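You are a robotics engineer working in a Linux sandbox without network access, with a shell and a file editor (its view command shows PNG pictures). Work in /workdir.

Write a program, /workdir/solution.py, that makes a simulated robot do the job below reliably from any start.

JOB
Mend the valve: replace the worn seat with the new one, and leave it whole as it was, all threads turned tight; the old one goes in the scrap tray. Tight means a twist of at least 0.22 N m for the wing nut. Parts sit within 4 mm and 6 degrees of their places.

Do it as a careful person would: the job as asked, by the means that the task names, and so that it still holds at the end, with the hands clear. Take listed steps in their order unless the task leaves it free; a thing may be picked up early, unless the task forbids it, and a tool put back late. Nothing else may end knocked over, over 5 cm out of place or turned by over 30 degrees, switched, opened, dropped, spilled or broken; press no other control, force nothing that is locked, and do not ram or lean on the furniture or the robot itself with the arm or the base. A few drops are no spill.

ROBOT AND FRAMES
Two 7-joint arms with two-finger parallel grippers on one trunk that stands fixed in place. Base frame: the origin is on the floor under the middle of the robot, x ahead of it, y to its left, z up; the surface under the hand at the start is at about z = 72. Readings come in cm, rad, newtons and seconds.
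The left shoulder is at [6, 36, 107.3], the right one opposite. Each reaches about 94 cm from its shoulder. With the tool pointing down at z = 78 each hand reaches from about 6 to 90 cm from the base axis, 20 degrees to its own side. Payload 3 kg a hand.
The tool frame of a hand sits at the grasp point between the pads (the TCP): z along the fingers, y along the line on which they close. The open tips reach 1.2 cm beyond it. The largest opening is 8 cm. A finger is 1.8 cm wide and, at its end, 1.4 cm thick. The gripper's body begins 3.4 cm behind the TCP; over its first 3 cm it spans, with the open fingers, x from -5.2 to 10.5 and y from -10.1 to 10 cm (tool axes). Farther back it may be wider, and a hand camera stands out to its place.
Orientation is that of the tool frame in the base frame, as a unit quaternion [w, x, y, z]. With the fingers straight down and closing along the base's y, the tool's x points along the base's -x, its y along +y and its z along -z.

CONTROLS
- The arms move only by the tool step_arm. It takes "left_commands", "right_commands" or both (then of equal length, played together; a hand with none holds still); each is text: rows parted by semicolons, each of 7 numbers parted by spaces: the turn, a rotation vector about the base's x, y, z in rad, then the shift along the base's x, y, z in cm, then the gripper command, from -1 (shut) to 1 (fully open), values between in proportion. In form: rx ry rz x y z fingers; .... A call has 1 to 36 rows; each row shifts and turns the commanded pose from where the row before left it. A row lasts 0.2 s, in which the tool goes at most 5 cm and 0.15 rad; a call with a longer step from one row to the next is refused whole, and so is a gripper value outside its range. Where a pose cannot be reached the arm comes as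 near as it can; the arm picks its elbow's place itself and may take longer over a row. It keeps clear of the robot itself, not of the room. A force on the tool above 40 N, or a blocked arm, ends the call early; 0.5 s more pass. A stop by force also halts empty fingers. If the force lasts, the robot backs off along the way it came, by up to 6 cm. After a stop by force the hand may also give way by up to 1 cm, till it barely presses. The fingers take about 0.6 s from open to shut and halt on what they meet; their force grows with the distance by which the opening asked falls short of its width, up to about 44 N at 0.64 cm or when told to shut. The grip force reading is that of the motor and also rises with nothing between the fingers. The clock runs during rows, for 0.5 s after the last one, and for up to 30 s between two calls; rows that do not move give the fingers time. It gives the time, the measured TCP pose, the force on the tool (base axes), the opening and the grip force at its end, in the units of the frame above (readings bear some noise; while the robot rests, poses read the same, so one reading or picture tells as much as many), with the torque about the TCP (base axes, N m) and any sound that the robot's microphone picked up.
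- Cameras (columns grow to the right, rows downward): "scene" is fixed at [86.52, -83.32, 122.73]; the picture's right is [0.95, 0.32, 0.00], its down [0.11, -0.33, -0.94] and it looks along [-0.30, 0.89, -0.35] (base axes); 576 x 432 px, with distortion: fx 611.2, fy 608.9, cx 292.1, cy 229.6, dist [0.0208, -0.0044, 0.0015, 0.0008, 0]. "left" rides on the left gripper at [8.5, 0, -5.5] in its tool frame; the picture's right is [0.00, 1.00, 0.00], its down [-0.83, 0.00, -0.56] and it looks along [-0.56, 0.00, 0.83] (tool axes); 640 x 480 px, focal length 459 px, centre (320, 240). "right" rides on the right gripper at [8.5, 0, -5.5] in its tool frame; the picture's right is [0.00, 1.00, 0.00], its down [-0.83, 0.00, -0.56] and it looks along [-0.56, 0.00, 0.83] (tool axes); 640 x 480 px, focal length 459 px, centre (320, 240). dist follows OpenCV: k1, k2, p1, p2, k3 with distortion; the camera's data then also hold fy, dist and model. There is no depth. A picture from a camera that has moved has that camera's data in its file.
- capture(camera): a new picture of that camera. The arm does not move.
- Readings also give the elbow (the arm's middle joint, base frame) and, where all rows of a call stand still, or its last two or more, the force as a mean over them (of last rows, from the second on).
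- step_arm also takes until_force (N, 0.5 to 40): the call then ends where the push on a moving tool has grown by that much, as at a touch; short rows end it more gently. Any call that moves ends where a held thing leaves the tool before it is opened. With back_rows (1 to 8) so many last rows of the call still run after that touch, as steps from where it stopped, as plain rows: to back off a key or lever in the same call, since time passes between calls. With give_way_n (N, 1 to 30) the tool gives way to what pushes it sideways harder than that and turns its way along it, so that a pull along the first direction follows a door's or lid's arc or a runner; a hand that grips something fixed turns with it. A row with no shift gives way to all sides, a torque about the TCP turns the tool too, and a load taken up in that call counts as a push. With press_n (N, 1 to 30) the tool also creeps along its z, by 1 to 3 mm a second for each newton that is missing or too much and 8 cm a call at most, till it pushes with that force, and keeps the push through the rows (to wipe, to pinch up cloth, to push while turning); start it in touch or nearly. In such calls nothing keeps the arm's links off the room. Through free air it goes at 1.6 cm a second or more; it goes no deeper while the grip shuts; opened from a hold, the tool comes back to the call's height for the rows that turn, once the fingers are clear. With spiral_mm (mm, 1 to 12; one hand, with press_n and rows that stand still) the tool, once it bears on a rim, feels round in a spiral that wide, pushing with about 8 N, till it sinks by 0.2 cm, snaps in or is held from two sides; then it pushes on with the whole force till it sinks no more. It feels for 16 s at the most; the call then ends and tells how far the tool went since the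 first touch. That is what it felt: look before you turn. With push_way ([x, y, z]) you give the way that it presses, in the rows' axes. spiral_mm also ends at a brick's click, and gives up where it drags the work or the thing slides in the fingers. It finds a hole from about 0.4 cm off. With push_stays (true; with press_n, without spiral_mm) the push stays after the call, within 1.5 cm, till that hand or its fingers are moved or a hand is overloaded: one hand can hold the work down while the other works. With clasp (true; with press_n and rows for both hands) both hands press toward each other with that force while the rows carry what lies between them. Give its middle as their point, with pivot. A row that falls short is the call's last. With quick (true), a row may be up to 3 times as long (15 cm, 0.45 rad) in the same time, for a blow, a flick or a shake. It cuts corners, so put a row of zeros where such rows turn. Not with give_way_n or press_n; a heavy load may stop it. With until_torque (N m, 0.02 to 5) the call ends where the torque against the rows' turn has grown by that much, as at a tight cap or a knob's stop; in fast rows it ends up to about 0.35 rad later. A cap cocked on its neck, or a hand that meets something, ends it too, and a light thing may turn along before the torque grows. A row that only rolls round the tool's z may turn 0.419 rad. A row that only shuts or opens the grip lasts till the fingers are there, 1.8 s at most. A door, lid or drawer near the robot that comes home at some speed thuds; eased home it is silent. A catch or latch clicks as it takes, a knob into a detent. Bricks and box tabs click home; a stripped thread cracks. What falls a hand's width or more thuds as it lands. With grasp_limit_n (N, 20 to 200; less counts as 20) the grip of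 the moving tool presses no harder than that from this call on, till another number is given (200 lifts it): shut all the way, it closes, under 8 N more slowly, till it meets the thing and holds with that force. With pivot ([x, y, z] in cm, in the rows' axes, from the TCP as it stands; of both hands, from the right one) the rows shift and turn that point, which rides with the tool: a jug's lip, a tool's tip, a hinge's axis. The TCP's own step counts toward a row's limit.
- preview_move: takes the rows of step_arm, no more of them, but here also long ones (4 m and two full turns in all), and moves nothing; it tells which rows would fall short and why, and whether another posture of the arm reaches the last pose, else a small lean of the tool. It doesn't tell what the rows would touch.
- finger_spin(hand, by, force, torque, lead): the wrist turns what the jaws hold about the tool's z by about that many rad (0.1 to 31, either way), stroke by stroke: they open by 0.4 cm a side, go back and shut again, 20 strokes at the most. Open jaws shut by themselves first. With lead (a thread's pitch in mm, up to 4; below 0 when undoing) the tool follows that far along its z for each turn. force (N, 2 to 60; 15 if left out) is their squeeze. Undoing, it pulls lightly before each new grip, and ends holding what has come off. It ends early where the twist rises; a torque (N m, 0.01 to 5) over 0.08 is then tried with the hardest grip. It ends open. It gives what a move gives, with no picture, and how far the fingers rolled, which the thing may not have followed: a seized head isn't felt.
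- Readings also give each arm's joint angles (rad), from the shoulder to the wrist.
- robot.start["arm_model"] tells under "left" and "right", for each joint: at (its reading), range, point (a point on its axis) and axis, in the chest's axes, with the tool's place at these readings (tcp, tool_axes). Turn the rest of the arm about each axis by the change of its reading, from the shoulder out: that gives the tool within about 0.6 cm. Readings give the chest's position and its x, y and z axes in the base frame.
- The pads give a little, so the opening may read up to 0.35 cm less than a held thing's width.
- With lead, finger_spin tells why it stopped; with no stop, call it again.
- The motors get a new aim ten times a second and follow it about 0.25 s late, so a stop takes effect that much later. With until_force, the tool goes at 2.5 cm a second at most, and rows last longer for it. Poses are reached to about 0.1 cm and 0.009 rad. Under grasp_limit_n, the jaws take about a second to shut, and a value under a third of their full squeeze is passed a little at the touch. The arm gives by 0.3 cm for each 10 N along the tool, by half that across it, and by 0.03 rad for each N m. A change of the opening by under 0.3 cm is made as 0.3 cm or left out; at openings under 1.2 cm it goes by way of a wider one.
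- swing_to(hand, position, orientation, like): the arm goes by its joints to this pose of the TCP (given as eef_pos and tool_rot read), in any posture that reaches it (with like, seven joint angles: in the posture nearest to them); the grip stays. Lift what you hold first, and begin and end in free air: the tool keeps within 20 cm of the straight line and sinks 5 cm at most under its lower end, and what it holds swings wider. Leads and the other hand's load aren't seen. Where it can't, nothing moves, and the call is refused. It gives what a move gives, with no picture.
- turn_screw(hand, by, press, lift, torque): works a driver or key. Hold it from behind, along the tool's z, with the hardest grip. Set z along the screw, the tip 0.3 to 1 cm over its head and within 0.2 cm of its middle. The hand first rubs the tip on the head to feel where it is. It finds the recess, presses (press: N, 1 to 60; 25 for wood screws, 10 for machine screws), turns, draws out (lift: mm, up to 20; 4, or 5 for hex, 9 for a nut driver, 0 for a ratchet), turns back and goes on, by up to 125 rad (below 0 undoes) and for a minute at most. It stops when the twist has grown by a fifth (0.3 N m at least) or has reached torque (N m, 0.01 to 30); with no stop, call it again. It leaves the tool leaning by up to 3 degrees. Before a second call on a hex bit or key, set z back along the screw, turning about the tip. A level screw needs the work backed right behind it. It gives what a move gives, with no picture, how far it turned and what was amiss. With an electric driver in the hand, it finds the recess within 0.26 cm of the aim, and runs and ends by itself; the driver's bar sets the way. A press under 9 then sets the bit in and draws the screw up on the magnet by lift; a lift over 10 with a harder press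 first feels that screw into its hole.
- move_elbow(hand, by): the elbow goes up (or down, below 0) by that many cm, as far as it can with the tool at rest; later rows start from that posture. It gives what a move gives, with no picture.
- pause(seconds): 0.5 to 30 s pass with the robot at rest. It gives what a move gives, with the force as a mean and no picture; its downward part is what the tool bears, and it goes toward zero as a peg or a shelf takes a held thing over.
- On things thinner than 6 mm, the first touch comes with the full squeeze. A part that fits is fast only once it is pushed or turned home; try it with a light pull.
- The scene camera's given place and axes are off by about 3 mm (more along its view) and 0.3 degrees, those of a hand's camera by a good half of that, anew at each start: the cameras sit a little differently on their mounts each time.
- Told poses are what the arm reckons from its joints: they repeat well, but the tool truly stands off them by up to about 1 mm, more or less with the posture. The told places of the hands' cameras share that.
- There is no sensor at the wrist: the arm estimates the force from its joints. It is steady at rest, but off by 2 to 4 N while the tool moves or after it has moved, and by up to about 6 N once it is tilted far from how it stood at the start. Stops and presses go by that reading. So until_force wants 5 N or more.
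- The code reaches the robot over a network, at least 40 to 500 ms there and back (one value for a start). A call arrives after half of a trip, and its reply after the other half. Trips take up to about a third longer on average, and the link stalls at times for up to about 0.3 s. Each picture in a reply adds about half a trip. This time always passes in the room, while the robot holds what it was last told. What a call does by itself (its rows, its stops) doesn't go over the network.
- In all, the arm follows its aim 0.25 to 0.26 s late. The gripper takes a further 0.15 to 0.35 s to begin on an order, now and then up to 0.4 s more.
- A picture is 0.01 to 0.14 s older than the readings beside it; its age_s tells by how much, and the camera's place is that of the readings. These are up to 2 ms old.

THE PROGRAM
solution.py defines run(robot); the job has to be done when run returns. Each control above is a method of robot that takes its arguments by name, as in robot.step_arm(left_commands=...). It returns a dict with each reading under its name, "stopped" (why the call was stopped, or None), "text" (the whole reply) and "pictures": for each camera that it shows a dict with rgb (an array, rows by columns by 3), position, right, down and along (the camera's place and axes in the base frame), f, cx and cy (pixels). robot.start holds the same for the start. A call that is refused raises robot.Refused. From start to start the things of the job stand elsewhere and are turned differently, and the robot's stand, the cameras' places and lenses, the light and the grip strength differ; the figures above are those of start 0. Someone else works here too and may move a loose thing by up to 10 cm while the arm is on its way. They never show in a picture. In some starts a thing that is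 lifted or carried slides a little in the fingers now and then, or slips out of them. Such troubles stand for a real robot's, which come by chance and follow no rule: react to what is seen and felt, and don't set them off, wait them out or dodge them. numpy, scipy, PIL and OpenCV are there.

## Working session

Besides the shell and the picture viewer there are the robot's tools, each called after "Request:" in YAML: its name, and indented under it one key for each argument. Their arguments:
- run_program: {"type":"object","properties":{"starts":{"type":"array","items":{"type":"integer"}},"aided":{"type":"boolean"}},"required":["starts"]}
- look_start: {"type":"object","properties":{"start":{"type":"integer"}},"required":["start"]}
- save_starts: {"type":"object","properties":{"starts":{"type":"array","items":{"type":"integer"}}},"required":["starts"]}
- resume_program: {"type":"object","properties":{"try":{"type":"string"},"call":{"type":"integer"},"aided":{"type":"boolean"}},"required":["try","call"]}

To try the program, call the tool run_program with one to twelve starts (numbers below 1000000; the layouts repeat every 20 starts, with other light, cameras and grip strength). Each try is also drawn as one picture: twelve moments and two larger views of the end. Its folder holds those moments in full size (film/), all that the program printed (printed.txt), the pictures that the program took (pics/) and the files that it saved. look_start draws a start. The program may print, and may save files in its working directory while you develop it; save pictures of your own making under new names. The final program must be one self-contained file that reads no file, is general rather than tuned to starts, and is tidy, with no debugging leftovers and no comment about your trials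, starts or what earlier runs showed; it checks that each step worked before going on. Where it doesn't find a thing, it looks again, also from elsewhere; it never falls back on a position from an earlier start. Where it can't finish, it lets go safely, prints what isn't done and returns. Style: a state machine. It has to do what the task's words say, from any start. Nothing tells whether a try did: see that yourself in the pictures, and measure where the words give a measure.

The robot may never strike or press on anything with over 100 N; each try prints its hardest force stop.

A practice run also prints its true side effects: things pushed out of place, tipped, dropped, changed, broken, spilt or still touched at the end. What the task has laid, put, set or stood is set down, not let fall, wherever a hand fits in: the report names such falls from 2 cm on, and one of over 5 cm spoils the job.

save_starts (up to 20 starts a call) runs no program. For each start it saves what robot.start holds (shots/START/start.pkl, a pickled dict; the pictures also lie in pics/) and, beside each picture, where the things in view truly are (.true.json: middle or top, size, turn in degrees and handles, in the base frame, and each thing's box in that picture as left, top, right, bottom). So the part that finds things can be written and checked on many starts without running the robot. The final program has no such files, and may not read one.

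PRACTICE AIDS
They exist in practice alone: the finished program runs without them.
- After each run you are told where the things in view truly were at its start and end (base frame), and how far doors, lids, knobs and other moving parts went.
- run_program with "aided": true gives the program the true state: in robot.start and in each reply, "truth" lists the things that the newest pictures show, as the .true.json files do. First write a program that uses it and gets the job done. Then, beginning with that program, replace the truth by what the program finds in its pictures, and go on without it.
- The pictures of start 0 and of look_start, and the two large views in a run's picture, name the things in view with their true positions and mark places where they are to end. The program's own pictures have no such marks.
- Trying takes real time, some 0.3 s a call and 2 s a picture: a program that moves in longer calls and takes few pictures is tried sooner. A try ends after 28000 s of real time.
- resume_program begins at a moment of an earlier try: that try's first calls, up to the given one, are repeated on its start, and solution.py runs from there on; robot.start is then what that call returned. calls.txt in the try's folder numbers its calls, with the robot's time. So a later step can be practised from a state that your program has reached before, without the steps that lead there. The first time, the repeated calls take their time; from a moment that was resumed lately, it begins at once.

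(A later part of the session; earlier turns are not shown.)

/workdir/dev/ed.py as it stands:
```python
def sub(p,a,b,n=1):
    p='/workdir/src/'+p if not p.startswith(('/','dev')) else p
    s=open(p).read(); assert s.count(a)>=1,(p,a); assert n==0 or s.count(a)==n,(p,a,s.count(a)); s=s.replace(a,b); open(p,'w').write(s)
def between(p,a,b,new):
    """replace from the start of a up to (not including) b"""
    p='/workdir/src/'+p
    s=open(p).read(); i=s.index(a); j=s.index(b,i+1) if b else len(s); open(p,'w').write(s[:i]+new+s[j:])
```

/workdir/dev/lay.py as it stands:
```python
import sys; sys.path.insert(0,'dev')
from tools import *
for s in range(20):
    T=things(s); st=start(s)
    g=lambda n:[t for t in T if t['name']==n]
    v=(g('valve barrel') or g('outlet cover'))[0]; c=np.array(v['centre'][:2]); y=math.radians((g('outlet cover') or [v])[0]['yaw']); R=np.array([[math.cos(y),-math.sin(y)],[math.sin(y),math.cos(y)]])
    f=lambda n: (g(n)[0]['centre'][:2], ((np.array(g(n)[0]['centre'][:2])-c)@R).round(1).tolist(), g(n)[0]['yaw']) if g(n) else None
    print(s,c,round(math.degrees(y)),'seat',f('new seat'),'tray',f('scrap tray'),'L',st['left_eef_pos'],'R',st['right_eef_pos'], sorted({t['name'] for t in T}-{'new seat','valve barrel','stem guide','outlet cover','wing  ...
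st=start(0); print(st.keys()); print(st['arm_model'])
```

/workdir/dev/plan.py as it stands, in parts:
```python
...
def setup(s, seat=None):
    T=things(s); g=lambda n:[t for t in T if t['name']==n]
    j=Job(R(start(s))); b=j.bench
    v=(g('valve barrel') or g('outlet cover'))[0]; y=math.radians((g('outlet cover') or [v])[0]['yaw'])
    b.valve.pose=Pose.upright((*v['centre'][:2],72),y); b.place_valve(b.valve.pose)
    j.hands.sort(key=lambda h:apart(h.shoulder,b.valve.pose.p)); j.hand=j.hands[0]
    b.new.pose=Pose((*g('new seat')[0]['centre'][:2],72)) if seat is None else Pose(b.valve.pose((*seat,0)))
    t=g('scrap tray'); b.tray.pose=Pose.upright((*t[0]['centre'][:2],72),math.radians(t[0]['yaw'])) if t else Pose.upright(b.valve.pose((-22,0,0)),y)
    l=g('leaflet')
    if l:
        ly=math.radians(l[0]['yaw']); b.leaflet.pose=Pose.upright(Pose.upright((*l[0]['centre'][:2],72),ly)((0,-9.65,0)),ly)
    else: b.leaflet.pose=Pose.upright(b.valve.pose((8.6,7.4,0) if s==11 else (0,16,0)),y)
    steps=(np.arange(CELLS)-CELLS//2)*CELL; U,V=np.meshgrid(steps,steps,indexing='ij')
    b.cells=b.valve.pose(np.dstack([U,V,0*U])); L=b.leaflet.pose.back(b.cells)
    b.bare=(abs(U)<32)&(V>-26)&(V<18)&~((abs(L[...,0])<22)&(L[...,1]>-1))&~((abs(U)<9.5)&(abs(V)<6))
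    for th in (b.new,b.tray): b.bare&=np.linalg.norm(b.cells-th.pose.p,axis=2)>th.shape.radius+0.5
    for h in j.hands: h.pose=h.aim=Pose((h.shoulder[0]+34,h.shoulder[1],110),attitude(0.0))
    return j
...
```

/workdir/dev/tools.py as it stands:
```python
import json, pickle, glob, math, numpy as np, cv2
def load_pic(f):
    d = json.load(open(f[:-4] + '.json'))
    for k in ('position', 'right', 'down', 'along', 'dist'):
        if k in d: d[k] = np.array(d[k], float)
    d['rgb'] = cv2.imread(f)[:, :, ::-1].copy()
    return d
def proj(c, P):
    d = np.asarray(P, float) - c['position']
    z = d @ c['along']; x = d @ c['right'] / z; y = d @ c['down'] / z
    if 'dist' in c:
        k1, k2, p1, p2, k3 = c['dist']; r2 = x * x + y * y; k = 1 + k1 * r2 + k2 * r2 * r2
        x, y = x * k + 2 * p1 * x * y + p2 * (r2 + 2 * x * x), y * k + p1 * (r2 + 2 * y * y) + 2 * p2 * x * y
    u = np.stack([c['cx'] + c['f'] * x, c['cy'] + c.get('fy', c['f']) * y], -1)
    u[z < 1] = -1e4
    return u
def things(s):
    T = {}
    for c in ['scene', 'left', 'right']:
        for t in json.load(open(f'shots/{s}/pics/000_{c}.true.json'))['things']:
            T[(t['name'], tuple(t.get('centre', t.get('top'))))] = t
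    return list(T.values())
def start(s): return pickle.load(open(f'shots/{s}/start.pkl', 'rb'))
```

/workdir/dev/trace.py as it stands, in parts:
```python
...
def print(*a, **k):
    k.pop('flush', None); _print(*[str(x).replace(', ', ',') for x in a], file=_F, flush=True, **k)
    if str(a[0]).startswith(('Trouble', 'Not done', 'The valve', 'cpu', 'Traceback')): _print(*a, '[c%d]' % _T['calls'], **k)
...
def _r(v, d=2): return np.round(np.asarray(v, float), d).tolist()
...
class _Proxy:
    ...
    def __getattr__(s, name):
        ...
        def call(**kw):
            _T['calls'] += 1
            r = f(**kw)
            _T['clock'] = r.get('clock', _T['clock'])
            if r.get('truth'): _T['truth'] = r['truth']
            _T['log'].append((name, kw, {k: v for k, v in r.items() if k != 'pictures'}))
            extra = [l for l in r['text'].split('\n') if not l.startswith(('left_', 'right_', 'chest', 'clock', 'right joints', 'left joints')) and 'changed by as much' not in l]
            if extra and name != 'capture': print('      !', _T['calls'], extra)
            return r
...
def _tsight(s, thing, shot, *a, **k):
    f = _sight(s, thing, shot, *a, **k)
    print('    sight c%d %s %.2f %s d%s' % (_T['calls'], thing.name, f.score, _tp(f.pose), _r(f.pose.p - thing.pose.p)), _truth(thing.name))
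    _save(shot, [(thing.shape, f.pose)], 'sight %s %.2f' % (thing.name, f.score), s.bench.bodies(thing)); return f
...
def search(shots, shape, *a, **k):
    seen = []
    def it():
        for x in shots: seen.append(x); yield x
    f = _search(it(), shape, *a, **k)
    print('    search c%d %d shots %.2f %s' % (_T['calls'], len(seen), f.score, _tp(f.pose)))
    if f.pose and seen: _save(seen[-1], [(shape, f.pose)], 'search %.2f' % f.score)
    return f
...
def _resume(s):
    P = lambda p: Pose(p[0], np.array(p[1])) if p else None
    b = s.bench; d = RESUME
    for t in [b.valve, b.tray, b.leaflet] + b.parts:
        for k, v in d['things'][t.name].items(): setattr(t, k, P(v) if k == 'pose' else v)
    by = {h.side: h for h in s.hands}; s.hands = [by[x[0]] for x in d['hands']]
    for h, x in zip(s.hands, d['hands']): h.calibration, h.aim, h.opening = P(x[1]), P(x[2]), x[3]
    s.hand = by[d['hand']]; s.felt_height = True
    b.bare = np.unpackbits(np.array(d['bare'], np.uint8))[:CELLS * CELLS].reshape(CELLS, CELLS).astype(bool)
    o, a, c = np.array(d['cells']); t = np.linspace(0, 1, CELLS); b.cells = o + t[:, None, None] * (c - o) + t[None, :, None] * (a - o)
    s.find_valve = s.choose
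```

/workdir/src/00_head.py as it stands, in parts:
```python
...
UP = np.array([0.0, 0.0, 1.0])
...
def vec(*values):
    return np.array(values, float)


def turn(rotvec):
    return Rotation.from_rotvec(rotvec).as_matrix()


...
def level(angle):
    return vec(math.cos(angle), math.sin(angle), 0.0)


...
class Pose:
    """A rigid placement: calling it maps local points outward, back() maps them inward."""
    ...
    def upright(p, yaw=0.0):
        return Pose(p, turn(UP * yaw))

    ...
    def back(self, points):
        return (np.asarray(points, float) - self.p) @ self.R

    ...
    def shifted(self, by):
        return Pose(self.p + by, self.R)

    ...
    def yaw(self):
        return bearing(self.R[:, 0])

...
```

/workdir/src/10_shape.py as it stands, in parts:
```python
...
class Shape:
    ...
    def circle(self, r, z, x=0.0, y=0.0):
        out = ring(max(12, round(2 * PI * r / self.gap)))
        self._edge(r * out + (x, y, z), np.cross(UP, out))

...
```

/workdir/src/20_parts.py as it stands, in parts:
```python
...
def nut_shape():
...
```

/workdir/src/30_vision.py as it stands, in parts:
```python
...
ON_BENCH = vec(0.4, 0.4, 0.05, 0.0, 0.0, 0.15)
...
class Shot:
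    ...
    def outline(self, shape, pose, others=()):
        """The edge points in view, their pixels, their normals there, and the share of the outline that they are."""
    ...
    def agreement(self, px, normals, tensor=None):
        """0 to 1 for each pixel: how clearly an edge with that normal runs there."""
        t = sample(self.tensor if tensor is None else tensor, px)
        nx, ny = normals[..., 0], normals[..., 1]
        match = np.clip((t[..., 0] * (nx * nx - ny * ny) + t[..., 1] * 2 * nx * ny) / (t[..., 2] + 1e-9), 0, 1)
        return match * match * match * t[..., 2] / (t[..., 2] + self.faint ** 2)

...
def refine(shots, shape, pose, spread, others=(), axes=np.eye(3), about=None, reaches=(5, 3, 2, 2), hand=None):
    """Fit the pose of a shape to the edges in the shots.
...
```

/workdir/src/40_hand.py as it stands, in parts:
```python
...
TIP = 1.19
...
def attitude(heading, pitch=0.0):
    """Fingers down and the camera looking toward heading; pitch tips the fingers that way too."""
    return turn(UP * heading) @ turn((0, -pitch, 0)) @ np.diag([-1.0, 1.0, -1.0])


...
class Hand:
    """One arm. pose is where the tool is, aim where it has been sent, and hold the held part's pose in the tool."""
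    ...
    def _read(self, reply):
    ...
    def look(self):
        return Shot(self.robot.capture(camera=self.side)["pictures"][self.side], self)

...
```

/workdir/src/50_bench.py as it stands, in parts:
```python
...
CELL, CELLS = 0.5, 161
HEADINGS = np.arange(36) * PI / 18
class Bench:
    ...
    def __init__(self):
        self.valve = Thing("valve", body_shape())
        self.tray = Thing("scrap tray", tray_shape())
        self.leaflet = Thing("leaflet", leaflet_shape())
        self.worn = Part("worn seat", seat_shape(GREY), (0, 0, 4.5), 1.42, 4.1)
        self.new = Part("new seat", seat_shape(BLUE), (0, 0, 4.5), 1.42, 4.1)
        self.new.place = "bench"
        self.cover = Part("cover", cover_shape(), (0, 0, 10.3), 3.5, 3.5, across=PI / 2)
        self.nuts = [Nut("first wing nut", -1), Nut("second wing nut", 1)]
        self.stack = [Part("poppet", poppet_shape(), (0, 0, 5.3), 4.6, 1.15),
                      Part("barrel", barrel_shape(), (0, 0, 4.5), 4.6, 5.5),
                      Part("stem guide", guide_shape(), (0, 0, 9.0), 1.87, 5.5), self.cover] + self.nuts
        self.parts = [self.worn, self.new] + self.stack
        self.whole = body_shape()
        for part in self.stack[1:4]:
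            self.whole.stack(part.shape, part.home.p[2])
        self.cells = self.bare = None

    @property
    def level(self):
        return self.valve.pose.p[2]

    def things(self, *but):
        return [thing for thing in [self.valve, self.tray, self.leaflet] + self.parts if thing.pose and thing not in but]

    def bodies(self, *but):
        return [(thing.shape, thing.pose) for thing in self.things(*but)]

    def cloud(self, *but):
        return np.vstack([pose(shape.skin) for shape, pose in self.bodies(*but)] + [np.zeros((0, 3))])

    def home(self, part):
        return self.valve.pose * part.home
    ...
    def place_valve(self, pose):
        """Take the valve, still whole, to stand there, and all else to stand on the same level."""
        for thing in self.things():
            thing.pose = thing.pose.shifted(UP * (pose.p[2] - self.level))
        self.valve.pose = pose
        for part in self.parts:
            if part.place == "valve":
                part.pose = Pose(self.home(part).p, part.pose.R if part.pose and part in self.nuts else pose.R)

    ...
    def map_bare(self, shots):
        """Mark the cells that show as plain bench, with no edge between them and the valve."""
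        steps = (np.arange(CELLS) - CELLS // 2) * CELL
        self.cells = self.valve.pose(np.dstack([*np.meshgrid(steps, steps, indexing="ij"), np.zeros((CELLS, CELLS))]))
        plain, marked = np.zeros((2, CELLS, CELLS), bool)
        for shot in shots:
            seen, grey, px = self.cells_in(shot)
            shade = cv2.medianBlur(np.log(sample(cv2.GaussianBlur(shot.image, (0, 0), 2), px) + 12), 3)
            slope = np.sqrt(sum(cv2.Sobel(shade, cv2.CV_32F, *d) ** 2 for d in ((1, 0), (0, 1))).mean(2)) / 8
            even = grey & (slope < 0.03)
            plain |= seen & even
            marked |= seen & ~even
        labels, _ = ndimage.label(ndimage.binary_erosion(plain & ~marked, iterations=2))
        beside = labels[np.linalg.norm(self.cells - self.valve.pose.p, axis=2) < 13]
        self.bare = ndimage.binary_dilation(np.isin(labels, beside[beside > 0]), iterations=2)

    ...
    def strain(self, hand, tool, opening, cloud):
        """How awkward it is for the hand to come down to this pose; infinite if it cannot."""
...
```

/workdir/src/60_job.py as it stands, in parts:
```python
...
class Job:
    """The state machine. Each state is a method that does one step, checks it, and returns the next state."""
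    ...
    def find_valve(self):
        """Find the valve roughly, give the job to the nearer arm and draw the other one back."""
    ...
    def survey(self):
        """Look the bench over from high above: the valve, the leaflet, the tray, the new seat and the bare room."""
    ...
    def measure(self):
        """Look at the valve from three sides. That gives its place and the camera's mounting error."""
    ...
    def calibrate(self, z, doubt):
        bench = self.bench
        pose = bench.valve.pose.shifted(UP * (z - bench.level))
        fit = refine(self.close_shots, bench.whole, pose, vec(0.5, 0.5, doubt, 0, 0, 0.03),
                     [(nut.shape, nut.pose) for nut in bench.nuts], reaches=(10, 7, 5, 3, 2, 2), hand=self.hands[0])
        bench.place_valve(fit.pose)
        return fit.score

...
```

```bash
cd /workdir && cat tmp/l7.py; python3 dev/lay.py 2>/dev/null | head -30; ls runs/011_start7 shots/7/pics
```

```text
import sys; sys.argv=['x']; exec(open('dev/plan.py').read().split("if __name__")[0])
j=setup(7); b=j.bench
for p in b.stack+[b.worn]: p.pose=None
part=b.new; cloud=b.cloud(part)
for hand in j.hands:
    br=bearing(part.pose.p-hand.shoulder); print(hand.side,'span %.1f length %.1f offset %.1f'%(hand.span,hand.length,hand.offset))
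    for pitch in (0.3,0.4,-0.35,-0.45,-0.5,-0.6,-0.7,-0.8,-1.0):
        point = part.pose((0, 0, part.grip)) + UP * max(TIP * math.cos(pitch) + abs(math.sin(pitch)) - TIP, 0)
        row=[]
        for d in (-0.7,-0.5,-0.3,-0.15,0,0.15,0.3,0.5,0.7):
            t=Pose(point,attitude(br+d+(PI if pitch<0 else 0),pitch))
            row.append('%4.1f/%4.1f%s'%(hand.spare_reach(t),min(hand.clearance(t.shifted(UP*r),part.opening,cloud,72) for r in (0,2,5)),'R' if abs(hand.roll(t))>2.56 else ' '))
        print('%5.2f'%pitch,' '.join(row))
0 [ 67.1 -14.8] -45 seat ([56.4, -5.6], [-14.1, -1.1], -79.0) tray ([51.5, 7.0], [-26.4, 4.4], -64.0) L [51.22, 16.26, 106.77] R [47.75, -27.83, 112.45] []
1 [70.6 -4.2] -45 seat ([60.9, 3.9], [-12.6, -1.1], -5.0) tray ([46.2, 8.4], [-26.2, -8.3], -63.0) L [50.17, 14.47, 108.07] R [49.23, -27.07, 115.26] []
2 [ 70.6 -11.2] -45 seat ([55.7, -16.2], [-7.0, -14.1], -113.0) tray ([49.8, 4.0], [-25.5, -4.0], -56.0) L [52.84, 12.08, 106.39] R [49.65, -28.96, 114.24] []
3 [70.6 -4.2] -45 seat ([61.5, 6.1], [-13.7, 0.8], 32.0) tray ([52.7, 14.4], [-25.8, 0.5], -25.0) L [58.95, 22.57, 114.69] R [62.19, -23.27, 108.99] ['leaflet']
4 [ 70.6 -18.3] -45 seat ([64.1, -26.7], [1.3, -10.5], 23.0) tray ([55.5, -5.6], [-19.7, -1.7], -31.0) L [33.25, 4.72, 114.96] R [44.37, -28.42, 109.85] []
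5 [67.1 -7.7] -45 seat ([78.3, -13.6], [12.1, 3.7], -173.0) tray ([52.8, 4.6], [-18.8, -1.4], 102.0) L [62.45, 20.9, 106.19] R [57.92, -25.37, 105.72] ['leaflet']
6 [70.6 -4.2] -45 seat ([72.3, 6.4], [-6.3, 8.7], -169.0) tray ([53.9, 0.3], [-15.0, -8.6], -83.0) L [51.07, 15.41, 113.42] R [53.04, -27.83, 110.92] []
7 [74.2 -7.7] -45 seat ([84.9, -1.7], [3.3, 11.8], -144.0) tray ([59.0, 11.7], [-24.5, 3.0], -57.0) L [60.57, 17.25, 107.67] R [48.41, -26.22, 114.39] ['leaflet']
8 [ 63.6 -11.2] -45 seat ([70.7, -21.2], [12.1, -2.1], -151.0) tray None L [63.35, 16.92, 110.83] R [44.27, -34.34, 107.21] ['leaflet']
9 [62.9 42. ] 0 seat ([53.3, 49.3], [-9.6, 7.3], 66.0) tray ([45.6, 29.6], [-17.3, -12.4], -34.0) L [43.55, 52.61, 112.07] R [40.5, 6.64, 110.9] ['leaflet']
10 [70.6 -4.2] -45 seat ([70.3, -23.0], [13.1, -13.5], 147.0) tray ([56.6, 4.9], [-16.3, -3.5], -175.0) L [63.37, 13.85, 112.64] R [47.02, -21.35, 105.08] ['leaflet']
11 [ 70.6 -11.2] -45 seat ([65.3, -26.3], [6.9, -14.4], -110.0) tray ([63.2, 16.8], [-25.0, 14.6], -46.0) L [66.95, 18.02, 112.53] R [57.56, -30.45, 106.45] []
12 [70.6 -4.2] -45 seat ([67.0, -12.1], [3.0, -8.1], 162.0) tray ([49.9, 1.3], [-18.5, -10.7], -13.0) L [67.25, 18.48, 113.72] R [45.78, -23.88, 105.11] ['leaflet']
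13 [70.6 -4.2] -45 seat ([69.8, -17.7], [9.0, -10.1], 130.0) tray ([56.5, 5.6], [-16.9, -3.0], -45.0) L [57.5, 19.01, 109.32] R [53.33, -31.95, 107.95] ['leaflet']
14 [70.6 -4.2] -45 seat ([59.0, -9.5], [-4.5, -12.0], 106.0) tray ([49.4, 10.9], [-25.7, -4.3], -66.0) L [47.21, 21.43, 115.21] R [44.49, -26.09, 106.32] []
15 [67.1 -7.7] -45 seat ([75.0, -15.4], [11.0, 0.1], -28.0) tray None L [56.9, 15.07, 115.93] R [46.76, -22.11, 111.88] []
16 [ 63.6 -11.2] -45 seat ([73.6, -6.3], [3.6, 10.5], 129.0) tray ([47.1, 3.5], [-22.1, -1.3], -53.0) L [51.7, 15.34, 106.99] R [48.35, -34.5, 109.85] ['leaflet']
17 [67.1 -7.7] -45 seat ([55.6, -9.1], [-7.1, -9.1], 51.0) tray ([44.6, 4.3], [-24.4, -7.4], -34.0) L [53.03, 15.79, 115.13] R [60.04, -30.16, 108.45] ['leaflet', 'test cube']
18 [70.6 -4.2] -45 seat ([79.0, -18.5], [16.1, -4.2], -109.0) tray ([57.3, 11.4], [-20.4, 1.6], -80.0) L [59.7, 27.37, 107.28] R [49.15, -27.1, 110.05] ['leaflet']
19 [ 70.6 -11.2] -45 seat ([78.9, -22.0], [13.5, -1.8], 146.0) tray None L [62.75, 19.79, 114.73] R [55.53, -39.74, 106.18] ['leaflet', 'test cube']
dict_keys(['stopped', 'text', 'clock', 'left_eef_pos', 'left_tool_rot', 'left_ft_force', 'left_moment', 'left_grip_width', 'left_gripper_force', 'left_joint angles', 'left_elbow', 'right_eef_pos', 'right_tool_rot', 'right_ft_force', 'right_moment', 'right_grip_width', 'right_gripper_force', 'right_joint angles', 'right_elbow', 'chest position', 'chest axes', 'pictures', 'arm_model'])
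{'left': {'at': [0.31678, -0.15708, 0.09146, 2.25828, 0.01676, 1.03795, 0.39846], 'range': [[-2.86234, 2.86234], [-1.72788, 1.72788], [-2.86234, 2.86234], [0.10472, 3.03687], [-2.86234, 2.86234], [-0.57596, 3.12414], [-3.64774, 2.07694]], 'point': [[6.0, 36.0, 0.0], [6.0, 36.0, 0.0], [1.3, 37.54, 31.21], [8.78, 34.3, 32.5], [43.09, 19.69, 20.16], [43.09, 19.69, 20.16], [51.21, 16.27, 9.48]], 'axis': [[0.0, 0.0, -1.0], [0.3115, 0.9502, 0.0], [0.1487, -0.0487, -0.9877], [0.3959, 0.9182, 0.0143], [-0.7946, 0.3348, 0.5065], [0.3882, 0.9216, -0.0002], [-0.0015, 0.0008, 1.0]], 'slides': [False, False, False, False, False, False, False], 'tcp': [51.23, 16.26, -0.52], 'tool_axes': [[-1.0, 0.0002, -0.0015], [0.0002, 1.0, -0.0008], [0.0015, -0.0008, -1.0]]}, 'right': {'at': [0.09826, -0.41068, 0.08412, 2.3548, 0.03595, 1.19747, 0.16232], 'range': [[-2.86234, 2.86234], [-1.72788, 1.72788], [-2.86234, 2.86234], [0.10472, 3.03687], [-2.86234, 2.86234], [-0.57596, 3.12414], [-3.64774, 2.07694]], 'point': [[6.0, -36.0, 0.0], [6.0, -36.0, 0.0], [-6.55, -37.24, 28.97], [0.88, -35.81, 32.25], [39.08, -29.25, 25.88], [39.08, -29.25, 25.88], [47.75, -27.83, 15.17]], 'axis': [[0.0, 0.0, 1.0], [-0.0981, 0.9952, 0.0], [-0.3973, -0.0392, 0.9169], [-0.1745, 0.9841, -0.0336], [0.9185, 0.1504, -0.3658], [-0.1616, 0.9869, 0.0], [-0.001, -0.0002, -1.0]], 'slides': [False, False, False, False, False, False, False], 'tcp': [47.74, -27.83, 5.17], 'tool_axes': [[-1.0, 0.0, 0.001], [0.0, 1.0, -0.0002], [-0.001, -0.0002, -1.0]]}}
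runs/011_start7:
bare.jpg
calls.txt
film
film.png
log.pkl
ov001_c0.jpg
ov002_c10.jpg
ov003_c10.jpg
ov004_c10.jpg
pics
printed.txt
solution.py

shots/7/pics:
000_left.json
000_left.png
000_left.true.json
000_right.json
000_right.png
000_right.true.json
000_scene.json
000_scene.png
000_scene.true.json
```

View /workdir/shots/7/pics/000_scene.png

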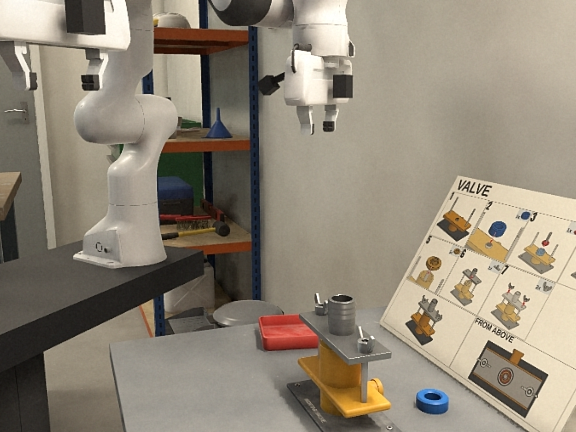

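```bash
cd /workdir && cat > tmp/e20.py <<'EOF'
import sys; sys.path.insert(0,'dev')
from ed import *
# cells follow the valve; all things follow the level
sub('50_bench.py', '''        self.cells = self.bare = None
''', '''        self.bare = None
''')
sub('50_bench.py', '''    def things(self, *but):''', '''    @property
    def cells(self):
        """A square grid of points on the bench, round the valve."""
        steps = (np.arange(CELLS) - CELLS // 2) * CELL
        return self.valve.pose(np.dstack([*np.meshgrid(steps, steps, indexing="ij"), np.zeros((CELLS, CELLS))]))

    def things(self, *but):''')
sub('50_bench.py', '''        steps = (np.arange(CELLS) - CELLS // 2) * CELL
        self.cells = self.valve.pose(np.dstack([*np.meshgrid(steps, steps, indexing="ij"), np.zeros((CELLS, CELLS))]))
        plain''', '''        plain''')
sub('50_bench.py', '''        for thing in self.things():
            thing.pose = thing.pose.shifted(UP * (pose.p[2] - self.level))
        self.valve.pose = pose
''', '''        for thing in self.things(self.valve):
            thing.pose = thing.pose.shifted(UP * (pose.p[2] - self.level))
        self.valve.pose = pose
''')
sub('../dev/trace.py', '''_r(f.pose.p - thing.pose.p))''', '''_r(f.pose.p - thing.pose.p) if thing.pose else '')''')
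sub('../dev/trace.py', '''    o, a, c = np.array(d['cells']); t = np.linspace(0, 1, CELLS); b.cells = o + t[:, None, None] * (c - o) + t[None, :, None] * (a - o)
''', '')
sub('../dev/trace.py', ''' if not l.startswith(('left_',''', ''' if not l.startswith(('stops so far', 'left_',''')
sub('dev/plan.py', '''b.cells=b.valve.pose(np.dstack([U,V,0*U])); ''', '')
EOF
python3 tmp/e20.py && python3 tmp/l7.py; ls runs/015_start2/pics | head -20
```

```text
right span 71.9 length 20.7 offset 8.8
 0.30 -2.6/ 0.0  -2.1/ 0.0  -1.7/ 0.0  -1.5/ 0.0  -1.5/ 0.0  -1.5/ 0.0  -1.7/ 0.0  -2.1/ 0.0  -2.6/ 0.0 
 0.40 -1.6/ 0.0  -0.9/-0.1  -0.5/-0.2  -0.3/-0.1  -0.2/ 0.0  -0.3/ 0.0  -0.5/ 0.0  -0.9/ 0.0  -1.6/ 0.0 
-0.35 -2.1/ 0.0  -1.5/ 0.0  -1.0/ 0.3  -0.9/ 0.0  -0.8/ 0.6  -0.9/ 0.6  -1.0/ 0.5R -1.5/ 0.7R -2.1/ 1.4R
-0.45 -1.2/-0.2  -0.4/-0.6   0.0/-0.8   0.2/-0.7   0.3/-0.4   0.2/ 0.0R  0.0/ 0.0R -0.4/ 0.6R -1.2/ 1.1R
-0.50 -0.8/-0.7  -0.0/-1.1   0.5/-1.1   0.7/-1.0   0.8/-0.8   0.7/-0.4R  0.5/ 0.0R -0.0/ 0.5R -0.8/ 0.5R
-0.60 -0.1/-1.3   0.7/-1.4   1.2/-1.2   1.4/-1.0   1.5/-0.9   1.4/-0.8R  1.2/-0.3R  0.7/ 0.0R -0.1/ 0.0R
-0.70  0.4/-1.6   1.3/-1.0   1.7/-0.2   1.9/-0.1   1.9/-0.2   1.9/-0.6R  1.7/-0.6R  1.3/ 0.0R  0.4/ 0.0R
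-0.80  0.8/-1.5   1.6/-0.2   2.0/ 0.0   2.1/ 0.0   2.1/ 0.0   2.1/-0.0R  2.0/-0.6R  1.6/ 0.0R  0.8/ 0.0R
-1.00  1.1/-1.2   1.9/-0.5   2.0/-0.5   1.7/-0.7   1.4/-0.9   1.7/-0.5R  2.0/-0.6R  1.9/-0.5R  1.1/-0.5 
left span 71.9 length 20.7 offset 8.8
 0.30 -4.0/ 0.0  -3.4/ 0.0  -3.0/ 0.0  -2.9/ 0.0  -2.8/ 0.0  -2.9/ 0.0  -3.0/ 0.0  -3.4/ 0.0  -4.0/ 0.0 
 0.40 -3.0/ 0.0  -2.3/ 0.0  -1.8/ 0.0  -1.6/ 0.0  -1.6/ 0.0  -1.6/ 0.0  -1.8/-0.0  -2.3/-0.2  -3.0/-0.2 
-0.35 -3.5/ 0.0R -2.8/ 0.0R -2.4/ 0.0R -2.2/ 0.0  -2.2/ 0.0  -2.2/ 0.0  -2.4/ 0.0  -2.8/ 0.0  -3.5/ 0.0 
-0.45 -2.6/ 0.0R -1.8/ 0.0R -1.3/ 0.0R -1.1/ 0.0  -1.0/ 0.0  -1.1/-0.1  -1.3/-0.3  -1.8/-0.5  -2.6/-0.6 
-0.50 -2.2/ 0.0R -1.4/ 0.0R -0.8/ 0.0R -0.6/ 0.0R -0.6/ 0.0  -0.6/-0.1  -0.8/-0.4  -1.4/-0.7  -2.2/-0.9 
-0.60 -1.5/ 0.0R -0.6/ 0.0R -0.1/ 0.0R  0.1/ 0.0R  0.2/ 0.0   0.1/ 0.0  -0.1/ 0.0  -0.6/-0.3  -1.5/-0.9 
-0.70 -0.9/ 0.0R -0.1/ 0.0R  0.4/ 0.0R  0.6/ 0.0R  0.6/ 0.0   0.6/ 0.0   0.4/ 0.0  -0.1/ 0.0  -0.9/-0.5 
-0.80 -0.6/ 0.0R  0.3/ 0.0R  0.7/ 0.0R  0.8/ 0.0R  0.8/ 0.0   0.8/ 0.0   0.7/ 0.0   0.3/ 0.0  -0.6/ 0.0 
-1.00 -0.2/-0.5   0.6/-1.9R  0.7/-3.1R  0.4/-3.7R  0.2/-2.3   0.4/-2.4   0.7/-2.4   0.6/-1.1  -0.2/-0.5 
000_left.json
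000_left.png
000_right.json
000_right.png
000_scene.json
000_scene.png
005_right.json
005_right.png
007_right.json
007_right.png
010_right.json
010_right.png
012_right.json
012_right.png
015_right.json
015_right.png
017_right.json
017_right.png
020_right.json
020_right.png
```

```bash
cd /workdir && cat > tmp/map7.py <<'EOF'
import sys; S=int(sys.argv[1]); sys.argv=['x']; exec(open('dev/plan.py').read().split("if __name__")[0])
j=setup(S); b=j.bench
for p in b.stack+[b.worn]: p.pose=None
part=b.new; print('leaflet', np.round(b.valve.pose.back(b.leaflet.pose.p),1), math.degrees(b.leaflet.pose.yaw-b.valve.pose.yaw))
def ok(hand,t,opening,cloud): return b.strain(hand,t,opening,cloud)<math.inf
def test(uv):
    part.pose=Pose(b.valve.pose((*uv,0))); cloud=b.cloud(part)
    if np.min(np.linalg.norm((cloud-part.pose.p)[cloud[:,2]<74.5][:,:2],axis=1))<3.0 or b.leaflet.pose.back(part.pose.p)[1]>-3 and abs(b.leaflet.pose.back(part.pose.p)[0])<23: return '#'
    if abs(uv[0])<9 and abs(uv[1])<5: return '#'
    for short,tag in ((0,'.'),(1.5,'s')):
      for pitch in (0,0.2,-0.2,0.35,-0.35,0.28,-0.28,0.5,-0.5,-0.6):
        if short and not pitch: continue
        for hand in j.hands:
            point = part.pose((0, 0, part.grip)) + UP * max(TIP * math.cos(pitch) + abs(math.sin(pitch)) - TIP, 0)
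            for h in HEADINGS:
                t=Pose(point-short*np.sign(pitch)*level(h),attitude(h,pitch))
                if ok(hand,t,part.opening,cloud): return tag if abs(pitch)>0 or short else ' '
    for pitch in (0.2,-0.2,0.3,-0.3,0.4,-0.4,0.5,-0.5):
        for hand in j.hands:
            for h in HEADINGS:
                R=attitude(h,pitch)
                for side in (-1,1):
                    edge=vec(0.9*np.sign(pitch),side*4.7,TIP)
                    t=Pose(part.pose.p+UP*1.2-0.3*np.sign(pitch)*level(h)-R@edge,R)
                    if ok(hand,t,8.0,cloud): return 'h'
    return 'X'
print('     '+''.join('%3d'%u for u in range(-20,25,2)))
for v in range(20,-1,-2):
    print('%3d  '%v+''.join('  '+test((u,v)) for u in range(-20,25,2)),flush=True)
print('actual', test((3.3,11.8)))
EOF
(timeout 550 python3 tmp/map7.py 7 > tmp/m7.txt &  timeout 550 python3 tmp/map7.py 3 > tmp/m3.txt; wait); cat tmp/m7.txt tmp/m3.txt
```

```text
leaflet [-3.8 18.9  0. ] 0.0
     -20-18-16-14-12-10 -8 -6 -4 -2  0  2  4  6  8 10 12 14 16 18 20 22 24
 20    #  #  #  #  #  #  #  #  #  #  #  #  #  #  #  #  #  #  #  #  #  X  X
 18    #  #  #  #  #  #  #  #  #  #  #  #  #  #  #  #  #  #  #  #  #  X  X
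 16    #  #  #  #  #  #  #  #  #  #  #  #  #  #  #  #  #  #  #  #  X  X  X
 14                         .  .  .  .  h  X  X  X  X  X  X  X  X  X  X  X
 12                            .  .  s  h  h  X  X  X  X  X  X  X  X  X  X
 10    #  #                    .  .  h  h  h  X  X  X  X  X  X  X  X  X  X
  8    #  #  #                 .  #  #  #  h  h  X  X  X  h  h  X  X  X  X
  6    #  #  #        #  #  #  #  #  #  #  #  #  #  #  h  h  h  h  X  X  X
  4    #  #           #  #  #  #  #  #  #  #  #  #  #  X  h  s  .  s  s  X
  2    #  #           #  #  #  #  #  #  #  #  #  #  #  h  .  .  .  .  .  s
  0    #  #        .  #  #  #  #  #  #  #  #  #  #  #  .  .  .  .  .  .  .
actual h
leaflet [-9.8 12.7  0. ] -5.000000000000001
     -20-18-16-14-12-10 -8 -6 -4 -2  0  2  4  6  8 10 12 14 16 18 20 22 24
 20    #  #  #  #  #  #  #  #  #  #  #  #  #  #  #  #  #  #  X  X  X  X  X
 18    #  #  #  #  #  #  #  #  #  #  #  #  #  #  #  #  #  #  X  X  X  X  X
 16    #  #  #  #  #  #  #  #  #  #  #  #  #  #  #  #  #  #  X  X  X  X  X
 14    #  #  #  #  #  #  #  #  #  #  #  #  #  #  #  #  #  #  X  X  X  X  X
 12    #  #  #  #  #  #  #  #  #  #  #  #  #  #  #  #  #  #  X  X  X  X  X
 10                #  #  #  #  #  #  #  #  #  #  #  #  #  #  h  X  X  X  X
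  8                               #  #  #  h  h  h  #  #  .  s  h  s  s  X
  6    #              #  #  #  #  #  #  #  #  #  #  #  h  .  .  .  .  .  s
  4    #              #  #  #  #  #  #  #  #  #  #  #  s  .  .  .  .  .  .
  2    #  #           #  #  #  #  #  #  #  #  #  #  #     .  .  .  .  .  .
  0    #  #        .  #  #  #  #  #  #  #  #  #  #  #  .        .  .  .  .
actual #
```

```bash
cd /workdir && for f in runs/015_start*/trace.txt runs/013_start*/trace.txt runs/012*/trace.txt runs/014*/trace.txt; do grep -v "stops so far" $f | grep -B5 -A9 "slipped out" | grep -E "^      c[0-9]+ .* w[1-5]\.[0-9]+ |left the tool|w0.00 |slipped|search" | grep -v " f15 " | cut -c1-150 | sed "s|^|$(echo $f | cut -d/ -f2) |"; done; echo; grep -h "  hold c" runs/015_start*/trace.txt | awk '{print}' | python3 -c "
import sys,re
for l in sys.stdin:
    m=re.search(r'hold (c\d+) (.*?) ([\d.]+) \[.*?\] d\[(.*?)\] rot\[(.*?)\]',l)
    d=[float(x) for x in m[4].split(',')]; r=[float(x) for x in m[5].split(',')]
    if max(map(abs,d))>0.3 or max(abs(r[0]),abs(r[1]))>3 or float(m[3])<0.5: print(m[0])
"
```

```text
015_start10       c119 t318 r n26 f6 p[81.09,-30.7,77.73] err[0.02,-0.04,-0.0] roll1.49 w3.46 F[2,1,-2] M0.06 STOP
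015_start10       ! 120 ['stopped in row 6 (right hand): the held thing left the tool; the commanded pose is now the measured one']
015_start10       c121 t322 r n7 f20 p[81.04,-30.64,80.01] err[-0.03,0.02,-0.01] roll1.49 w0.00 F[2,-1,1] M-0.07
015_start10 Trouble: the cover slipped out of the fingers.
015_start10     search c125 1 shots 0.93 [80.87,-30.6,72.06] yaw45 tilt0.0
015_start10       c238 t552 r n6 f30 p[79.85,-19.07,76.25] err[-0.02,-0.06,-0.09] roll-1.53 w5.54 F[0,0,0] M0.01
015_start10       ! 239 ['heard: thud','stopped in row 9 (right hand): the held thing left the tool; the commanded pose is now the measured one']
015_start10       c240 t556 r n14  p[75.91,-12.56,89.94] err[0.05,0.01,0.02] roll-1.57 w0.00 F[1,-1,0] M-0.09
015_start10 Trouble: the stem guide slipped out of the fingers.
015_start10     search c244 1 shots 0.88 [77.97,-15.42,72.06] yaw41 tilt0.0
015_start10       c250 t578 r n6 f30 p[77.9,-15.4,76.31] err[-0.08,-0.02,-0.09] roll0.86 w5.50 F[1,0,-2] M-0.20
015_start10       ! 251 ['stopped in row 5 (right hand): the held thing left the tool; the commanded pose is now the measured one']
015_start10       c252 t582 r n19  p[77.91,-15.4,87.96] err[-0.07,-0.02,-0.02] roll0.86 w0.00 F[0,0,1] M0.09
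015_start10 Trouble: the stem guide slipped out of the fingers.
015_start10     search c256 1 shots 0.89 [77.95,-15.42,72.05] yaw39 tilt0.0
015_start13       c53 t130 r n9  p[75.34,-8.88,85.43] err[0.01,-0.02,0.04] roll1.98 w1.72 F[-1,0,1] M-0.02
015_start13       c54 t131 r n2  p[75.32,-8.9,85.9] err[-0.01,-0.04,0.06] roll1.97 w1.72 F[0,1,0] M-0.18
015_start13       ! 55 ['stopped in row 5 (right hand): the held thing left the tool; the commanded pose is now the measured one']
015_start13       c56 t134 r n6 f30 p[75.35,-8.84,87.99] err[0.02,0.02,-0.04] roll1.97 w0.00 F[-2,0,1] M-0.04
015_start13 Trouble: the second wing nut slipped out of the fingers.
015_start3       c160 t354 r n6 f30 p[70.57,-4.06,84.56] err[0.0,0.05,0.09] roll0.50 w1.16 F[2,0,-3] M-0.02
015_start3       ! 161 ['stopped in row 6 (right hand): the held thing left the tool; the commanded pose is now the measured one']
015_start3       c162 t358 r n8  p[66.42,-13.35,83.95] err[-0.01,-0.01,0.13] roll-0.16 w0.00 F[1,-1,-1] M0.03
015_start3 Trouble: the poppet slipped out of the fingers.
015_start3     search c166 1 shots 0.78 [67.89,-10.93,72.07] yaw0 tilt0.0
015_start3       c237 t482 r n6 f30 p[45.78,-4.02,76.27] err[-0.06,-0.01,-0.07] roll0.28 w5.42 F[0,0,-3] M-0.12
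015_start3       ! 238 ['stopped in row 4 (right hand): the held thing left the tool; the commanded pose is now the measured one']
015_start3       c239 t485 r n17  p[45.78,-4.03,85.32] err[-0.06,-0.02,-0.01] roll0.28 w0.00 F[0,1,-1] M-0.16
015_start3 Trouble: the stem guide slipped out of the fingers.
015_start3     search c243 1 shots 0.86 [45.77,-3.77,72.06] yaw55 tilt0.0
015_start3       c322 t671 r n15 f8 p[60.49,-14.58,73.31] err[-0.04,-0.08,-0.05] roll0.25 w3.12 F[2,0,-4] M0.19
015_start3       c323 t672 r n2  p[60.49,-14.58,73.3] err[-0.04,-0.08,-0.06] roll0.25 w1.75 F[1,1,-4] M0.18
015_start3       ! 324 ['stopped in row 6 (right hand): the held thing left the tool; the commanded pose is now the measured one']
015_start3       c325 t676 r n6 f30 p[60.54,-14.59,75.82] err[0.01,-0.09,-0.01] roll0.25 w0.00 F[0,2,-1] M-0.04
015_start3 Trouble: the second wing nut slipped out of the fingers.
015_start8       c236 t491 r n2  p[81.24,-26.11,73.77] err[-0.05,-0.0,-0.09] roll-1.44 w5.53 F[2,-1,-1] M0.22
015_start8       ! 237 ['stopped in row 6 (right hand): the held thing left the tool; the commanded pose is now the measured one']
015_start8       c238 t494 r n6 f30 p[81.29,-26.05,76.01] err[0.0,0.06,-0.02] roll-1.44 w0.00 F[2,0,-2] M0.02
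015_start8 Trouble: the stem guide slipped out of the fingers.
015_start8     search c242 1 shots 0.91 [81.35,-25.97,72.0] yaw22 tilt0.0
013_start0       c257 t549 r n6 f30 p[79.37,-30.87,78.0] err[-0.05,-0.07,0.0] roll1.50 w3.50 F[0,-1,-3] M0.01
013_start0       ! 258 ['stopped in row 4 (right hand): the held thing left the tool; the commanded pose is now the measured one']
013_start0       c259 t552 r n20  p[79.37,-30.78,88.51] err[-0.05,0.02,0.01] roll1.50 w0.00 F[-1,0,0] M0.11
013_start0 Trouble: the cover slipped out of the fingers.
013_start0     search c263 1 shots 0.90 [79.62,-30.8,71.99] yaw45 tilt0.0
012_start0       c163 t361 r n1  p[43.41, -11.83, 83.14] err[-0.02, -0.06, 0.05] roll1.54 w5.55 F[-0.0, 0.0, -1.0] M0.18
012_start0       c164 t362 r n2  p[43.44, -11.85, 79.36] err[0.01, -0.08, 0.07] roll1.56 w5.58 F[0.0, -0.0, -0.0] M0.09
012_start0       ! 165 ['stopped in row 1 (right hand): the held thing left the tool; the commanded pose is now the measured one']
012_start0 Trouble: the barrel slipped out of the fingers.
012_start0       c169 t370 r n9  p[67.05, -15.03, 88.91] err[-0.08, -0.15, 0.01] roll1.85 w2.54 F[-0.0, -0.0, -1.0] M0.10

hold c57 second wing nut 0.57 [-0.37,0.04,1.6] d[-0.36,0.03,-0.04] rot[-0.1,-0.5,1.5]
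hold c103 first wing nut 0.65 [-0.34,0.04,1.6] d[-0.41,0.04,-0.06] rot[-0.3,-1.7,-2.4]
hold c147 barrel 0.92 [-0.0,0.05,5.18] d[-0.01,0.05,0.56] rot[0.0,-0.4,-0.1]
hold c57 second wing nut 0.49 [0.16,0.06,1.41] d[0.23,0.05,-0.22] rot[-1.0,0.2,-17.4]
hold c327 second wing nut 0.57 [0.07,-0.08,1.29] d[0.03,-0.08,-0.2] rot[-0.3,3.4,0.5]
hold c103 first wing nut 0.50 [-0.76,0.1,1.96] d[-0.69,0.11,0.37] rot[1.5,-0.7,3.8]
hold c104 first wing nut 0.59 [-0.43,0.12,1.73] d[-0.36,0.11,0.01] rot[-0.8,-1.1,23.0]
hold c160 poppet 0.70 [0.41,-0.08,6.6] d[0.39,-0.08,2.11] rot[0.2,3.7,-0.7]
```

```bash
cd /workdir && head -12 runs/015_start2/calls.txt | cut -c1-150; cat runs/015_start2/pics/005_right.json | cut -c1-600; echo; grep -h "  sight c" runs/015_start*/trace.txt | python3 -c "
import sys,re,collections,numpy as np
D=collections.defaultdict(list)
for l in sys.stdin:
    m=re.search(r'sight (c\d+) (.*?) ([\d.]+) \[(.*?)\]',l)
    z=float(m[4].split(',')[2]); D[(m[2].replace('first ','').replace('second ',''),'valve' if z>74 else 'bench')].append(float(m[3]))
for k,v in sorted(D.items()): print(k,len(v),np.round(np.quantile(v,[0,0.1,0.5,1]),2))
"; grep -h "  hold c" runs/015_start*/trace.txt | python3 -c "
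import sys,re,collections,numpy as np
D=collections.defaultdict(list)
for l in sys.stdin:
    m=re.search(r'hold (c\d+) (.*?) ([\d.]+) \[(.*?)\]',l)
    D[m[2].replace('first ','').replace('second ','')].append(float(m[3]))
for k,v in sorted(D.items()): print('hold',k,len(v),np.round(np.quantile(v,[0,0.1,0.5,1]),2))
"
```

```text
1 1.9 s step_arm
2 3.9 s step_arm
3 6.1 s step_arm
4 6.2 s capture
5 8.3 s step_arm
6 8.4 s capture
7 11.1 s step_arm
8 11.2 s capture
9 13.3 s step_arm
10 13.4 s capture
11 21.3 s step_arm
12 21.4 s capture
{"position": [60.66, -38.22, 110.9], "right": [-0.706, 0.7082, 0.0006], "down": [0.6659, 0.6635, 0.341], "along": [0.2411, 0.2412, -0.94], "f": 459.1, "cx": 320.0, "cy": 240.0, "age_s": 0.04}

hold barrel 20 [0.67 0.74 0.82 0.92]
hold cover 21 [0.63 0.75 0.82 0.88]
hold new seat 10 [0.66 0.7  0.73 0.81]
hold poppet 19 [0.65 0.7  0.78 0.85]
hold stem guide 20 [0.71 0.77 0.8  0.88]
hold wing nut 57 [0.49 0.57 0.64 0.7 ]
hold worn seat 10 [0.63 0.65 0.71 0.76]Traceback (most recent call last):
  File "<string>", line 6, in <module>
    z=float(m[4].split(',')[2]); D[(m[2].replace('first ','').replace('second ',''),'valve' if z>74 else 'bench')].append(float(m[3]))
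            ~^^^
TypeError: 'NoneType' object is not subscriptable
```

```bash
cd /workdir && cat > dev/scores.py <<'EOF'
import sys,re,collections,glob,numpy as np
D=collections.defaultdict(list)
for f in glob.glob('runs/%s/trace.txt'%sys.argv[1]):
  for l in open(f):
    m=re.search(r'sight (c\d+) (.*?) ([\d.]+) \[(.*?)\]',l)
    if m:
        z=float(m[4].split(',')[2]); D[(m[2].replace('first ','').replace('second ',''),'valve' if z>74 else 'bench')].append(float(m[3]))
for k,v in sorted(D.items()): print(k,len(v),np.round(np.quantile(v,[0,0.1,0.5,1]),2))
EOF
python3 dev/scores.py '015_*'
cat > dev/replay.py <<'EOF'
"""offline replay of a try's replies"""
import sys, glob, pickle, os; sys.path.insert(0,'dev')
from tools import *
exec(''.join(open(f).read() for f in sorted(glob.glob('src/*.py'))))
class Replay:
    class Refused(Exception): pass
    def __init__(s, run):
        s.d='runs/%s/'%run; L=pickle.load(open(s.d+'log.pkl','rb')); s.log=L['log']; s.states=L['states']; s.n=0
        s.start=dict(L['start']); s.start['pictures']={c:load_pic(s.d+'pics/000_%s.png'%c) for c in ('scene','left','right')}
        files=[f for f in sorted(glob.glob(s.d+'pics/*.png')) if '/000_' not in f]
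        caps=[i for i,l in enumerate(s.log) if l[0]=='capture']
        s.pic=dict(zip(caps,files))
    def __getattr__(s,name):
        def call(**kw):
            n,k,r=s.log[s.n]; assert n==name,(s.n,n,name); r=dict(r)
            if n=='capture': r['pictures']={k['camera']:load_pic(s.pic[s.n])}
            s.n+=1; return r
        return call
def state_job(R, call):
    """job as at the last choose before the call"""
    j=Job(R); d=R.states[max(k for k in R.states if k<=call)]; b=j.bench
    P=lambda p: Pose(p[0],np.array(p[1])) if p else None
    for t in [b.valve,b.tray,b.leaflet]+b.parts:
        for k,v in d['things'][t.name].items(): setattr(t,k,P(v) if k=='pose' else v)
    by={h.side:h for h in j.hands}; j.hands=[by[x[0]] for x in d['hands']]
    for h,x in zip(j.hands,d['hands']): h.calibration,h.aim,h.opening=P(x[1]),P(x[2]),x[3]
    j.hand=by[d['hand']]; b.bare=np.unpackbits(np.array(d['bare'],np.uint8))[:CELLS*CELLS].reshape(CELLS,CELLS).astype(bool)
    return j
def shot_at(R, j, call):
    """the picture of that call (1-based)"""
    R.n=call-1; h=[h for h in j.hands if h.side==R.log[R.n][1]['camera']][0]; h._read(R.log[R.n][2]); return h.look()
def overlay(shot, bodies, out):
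    im=np.ascontiguousarray(shot.image.astype(np.uint8)[:,:,::-1])
    for s,p in bodies:
        for q in shot.outline(s,p)[1]: cv2.circle(im,tuple((q*16).astype(int)),14,(0,255,0),-1,cv2.LINE_AA,4)
    if out: cv2.imwrite(out,im)
    return im
EOF
cat > tmp/c1.py <<'EOF'
exec(open('dev/replay.py').read())
import copy
for s in (2,13,12,5,3,11):
    R=Replay('015_start%d'%s); j=Job(R); j.hands[0].trust_reading
    Hand.follow=lambda self,path,opening=None: (self._read(R.step_arm()), setattr(self,'aim',self.pose))
    j.find_valve(); j.survey(); p0=j.bench.valve.pose
    j.measure(); print(s,np.round(p0.p,2),np.round(j.bench.valve.pose.p,2),np.round(j.hand.calibration.p,2))
    for k in range(3): print('   ',round(j.calibrate(j.bench.level,0.3),2),np.round(j.bench.valve.pose.p,2),np.round(j.hand.calibration.p,2))
EOF
python3 tmp/c1.py
```

```text
('barrel', 'bench') 20 [0.72 0.76 0.84 0.93]
('barrel', 'valve') 20 [0.6  0.68 0.76 0.85]
('cover', 'bench') 19 [0.76 0.79 0.87 0.93]
('cover', 'valve') 20 [0.8  0.85 0.87 0.89]
('new seat', 'bench') 12 [0.01 0.74 0.85 0.92]
('new seat', 'valve') 10 [0.78 0.8  0.85 0.93]
('poppet', 'bench') 19 [0.78 0.81 0.85 0.89]
('poppet', 'valve') 20 [0.77 0.8  0.85 0.9 ]
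('scrap tray', 'bench') 10 [0.67 0.67 0.72 0.9 ]
('stem guide', 'bench') 24 [0.77 0.79 0.85 0.87]
('stem guide', 'valve') 20 [0.72 0.77 0.81 0.84]
('wing nut', 'bench') 41 [0.51 0.56 0.62 0.69]
('wing nut', 'valve') 40 [0.57 0.59 0.63 0.72]
('worn seat', 'bench') 20 [0.6  0.65 0.72 0.83]
('worn seat', 'valve') 10 [0.65 0.71 0.76 0.82]
2 [ 70.62 -10.9   71.52] [ 70.67 -11.    71.49] [-0.07 -0.11 -0.2 ]
    0.84 [ 70.7  -11.17  71.51] [-0.18 -0.18 -0.27]
    0.84 [ 70.7  -11.17  71.52] [-0.18 -0.17 -0.27]
    0.84 [ 70.7  -11.17  71.52] [-0.18 -0.17 -0.28]
13 [70.7  -4.19 71.67] [70.7  -4.17 71.66] [-0.03  0.1   0.13]
    0.82 [70.7  -4.17 71.66] [-0.03  0.1   0.13]
    0.82 [70.7  -4.17 71.66] [-0.03  0.09  0.13]
    0.82 [70.7  -4.17 71.66] [-0.03  0.09  0.13]
12 [70.44 -4.06 71.83] [70.68 -4.18 71.8 ] [-0.17 -0.08 -0.17]
    0.72 [70.68 -4.18 71.78] [-0.17 -0.08 -0.16]
    0.72 [70.68 -4.18 71.78] [-0.17 -0.09 -0.16]
    0.72 [70.68 -4.18 71.78] [-0.17 -0.09 -0.15]
5 [67.01 -7.62 71.67] [66.99 -7.58 71.71] [ 0.14 -0.05 -0.07]
    0.82 [66.99 -7.58 71.73] [ 0.14 -0.04 -0.08]
    0.82 [66.99 -7.58 71.74] [ 0.14 -0.04 -0.09]
    0.82 [66.99 -7.58 71.74] [ 0.14 -0.04 -0.09]
3 [70.55 -4.09 71.9 ] [70.58 -4.13 71.82] [-0.01 -0.03 -0.14]
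    0.78 [70.59 -4.13 71.79] [-0.01 -0.05 -0.11]
    0.78 [70.59 -4.13 71.78] [-0.01 -0.05 -0.1 ]
    0.78 [70.58 -4.13 71.77] [-0.01 -0.06 -0.09]
11 [ 70.58 -11.23  71.93] [ 70.64 -11.29  71.88] [-0.07  0.05  0.  ]
    0.78 [ 70.64 -11.29  71.86] [-0.07  0.04  0.02]
    0.78 [ 70.64 -11.29  71.85] [-0.07  0.03  0.03]
    0.78 [ 70.64 -11.29  71.85] [-0.07  0.03  0.03]
```

```bash
cd /workdir && cat > tmp/n1.py <<'EOF'
exec(open('dev/replay.py').read())
import re
tiles=[]
for s in (2,11,3,12):
    R=Replay('015_start%d'%s); k=0
    for l in open(R.d+'trace.txt'):
        m=re.search(r'sight c(\d+) (.*?nut) ([\d.]+) \[(.*?)\] yaw(-?\d+)',l)
        if not m: continue
        k+=1
        if k not in (1,4): continue
        j=state_job(R,int(m[1])); 
        c=[l2 for l2 in open(R.d+'trace.txt') if 'calibrate' in l2][-1]; mm=re.search(r'cal \[(.*?)\] \[(.*?)\]',c)
        j.hands[0].calibration=Pose(eval(mm[1]),turn(vec(*eval(mm[2]))))
        sh=shot_at(R,j,int(m[1])); pose=Pose.upright(eval(m[4]),math.radians(int(m[5]))); shape=nut_shape()
        f=refine([sh],shape,pose,ON_BENCH); pts,px,nn,_=sh.outline(shape,f.pose)
        marks=np.max([sh.agreement(px+k*nn,nn) for k in (-0.7,0,0.7)],0)
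        c=px.mean(0).astype(int); raw=R.log and load_pic(R.pic[int(m[1])-1])['rgb'][:,:,::-1]
        x0,y0=c-(75,60); t=cv2.resize(raw[max(y0,0):y0+120,max(x0,0):x0+150],(450,360),interpolation=cv2.INTER_CUBIC)
        for q,w in zip(px,marks): cv2.circle(t,tuple((((q-(x0,y0))+0.5)*3*16).astype(int)),20,(0,255,0) if w>0.4 else (0,0,255),-1,cv2.LINE_AA,4)
        cv2.putText(t,'%.2f'%f.score,(4,20),0,0.6,(0,255,255),1); tiles.append(t)
cv2.imwrite('tmp/n1.jpg',np.vstack([np.hstack(tiles[i:i+4]) for i in range(0,8,4)]))
EOF
python3 tmp/n1.py
```

```text
Traceback (most recent call last):
  File "/workdir/tmp/n1.py", line 14, in <module>
    sh=shot_at(R,j,int(m[1])); pose=Pose.upright(eval(m[4]),math.radians(int(m[5]))); shape=nut_shape()
  File "<string>", line 31, in shot_at
  File "<string>", line 725, in _read
  File "<string>", line 723, in reading
KeyError: 'right_eef_pos'
```

View /workdir/tmp/n1.jpg

```text
The path /workdir/tmp/n1.jpg does not exist. Please provide a valid path.
```

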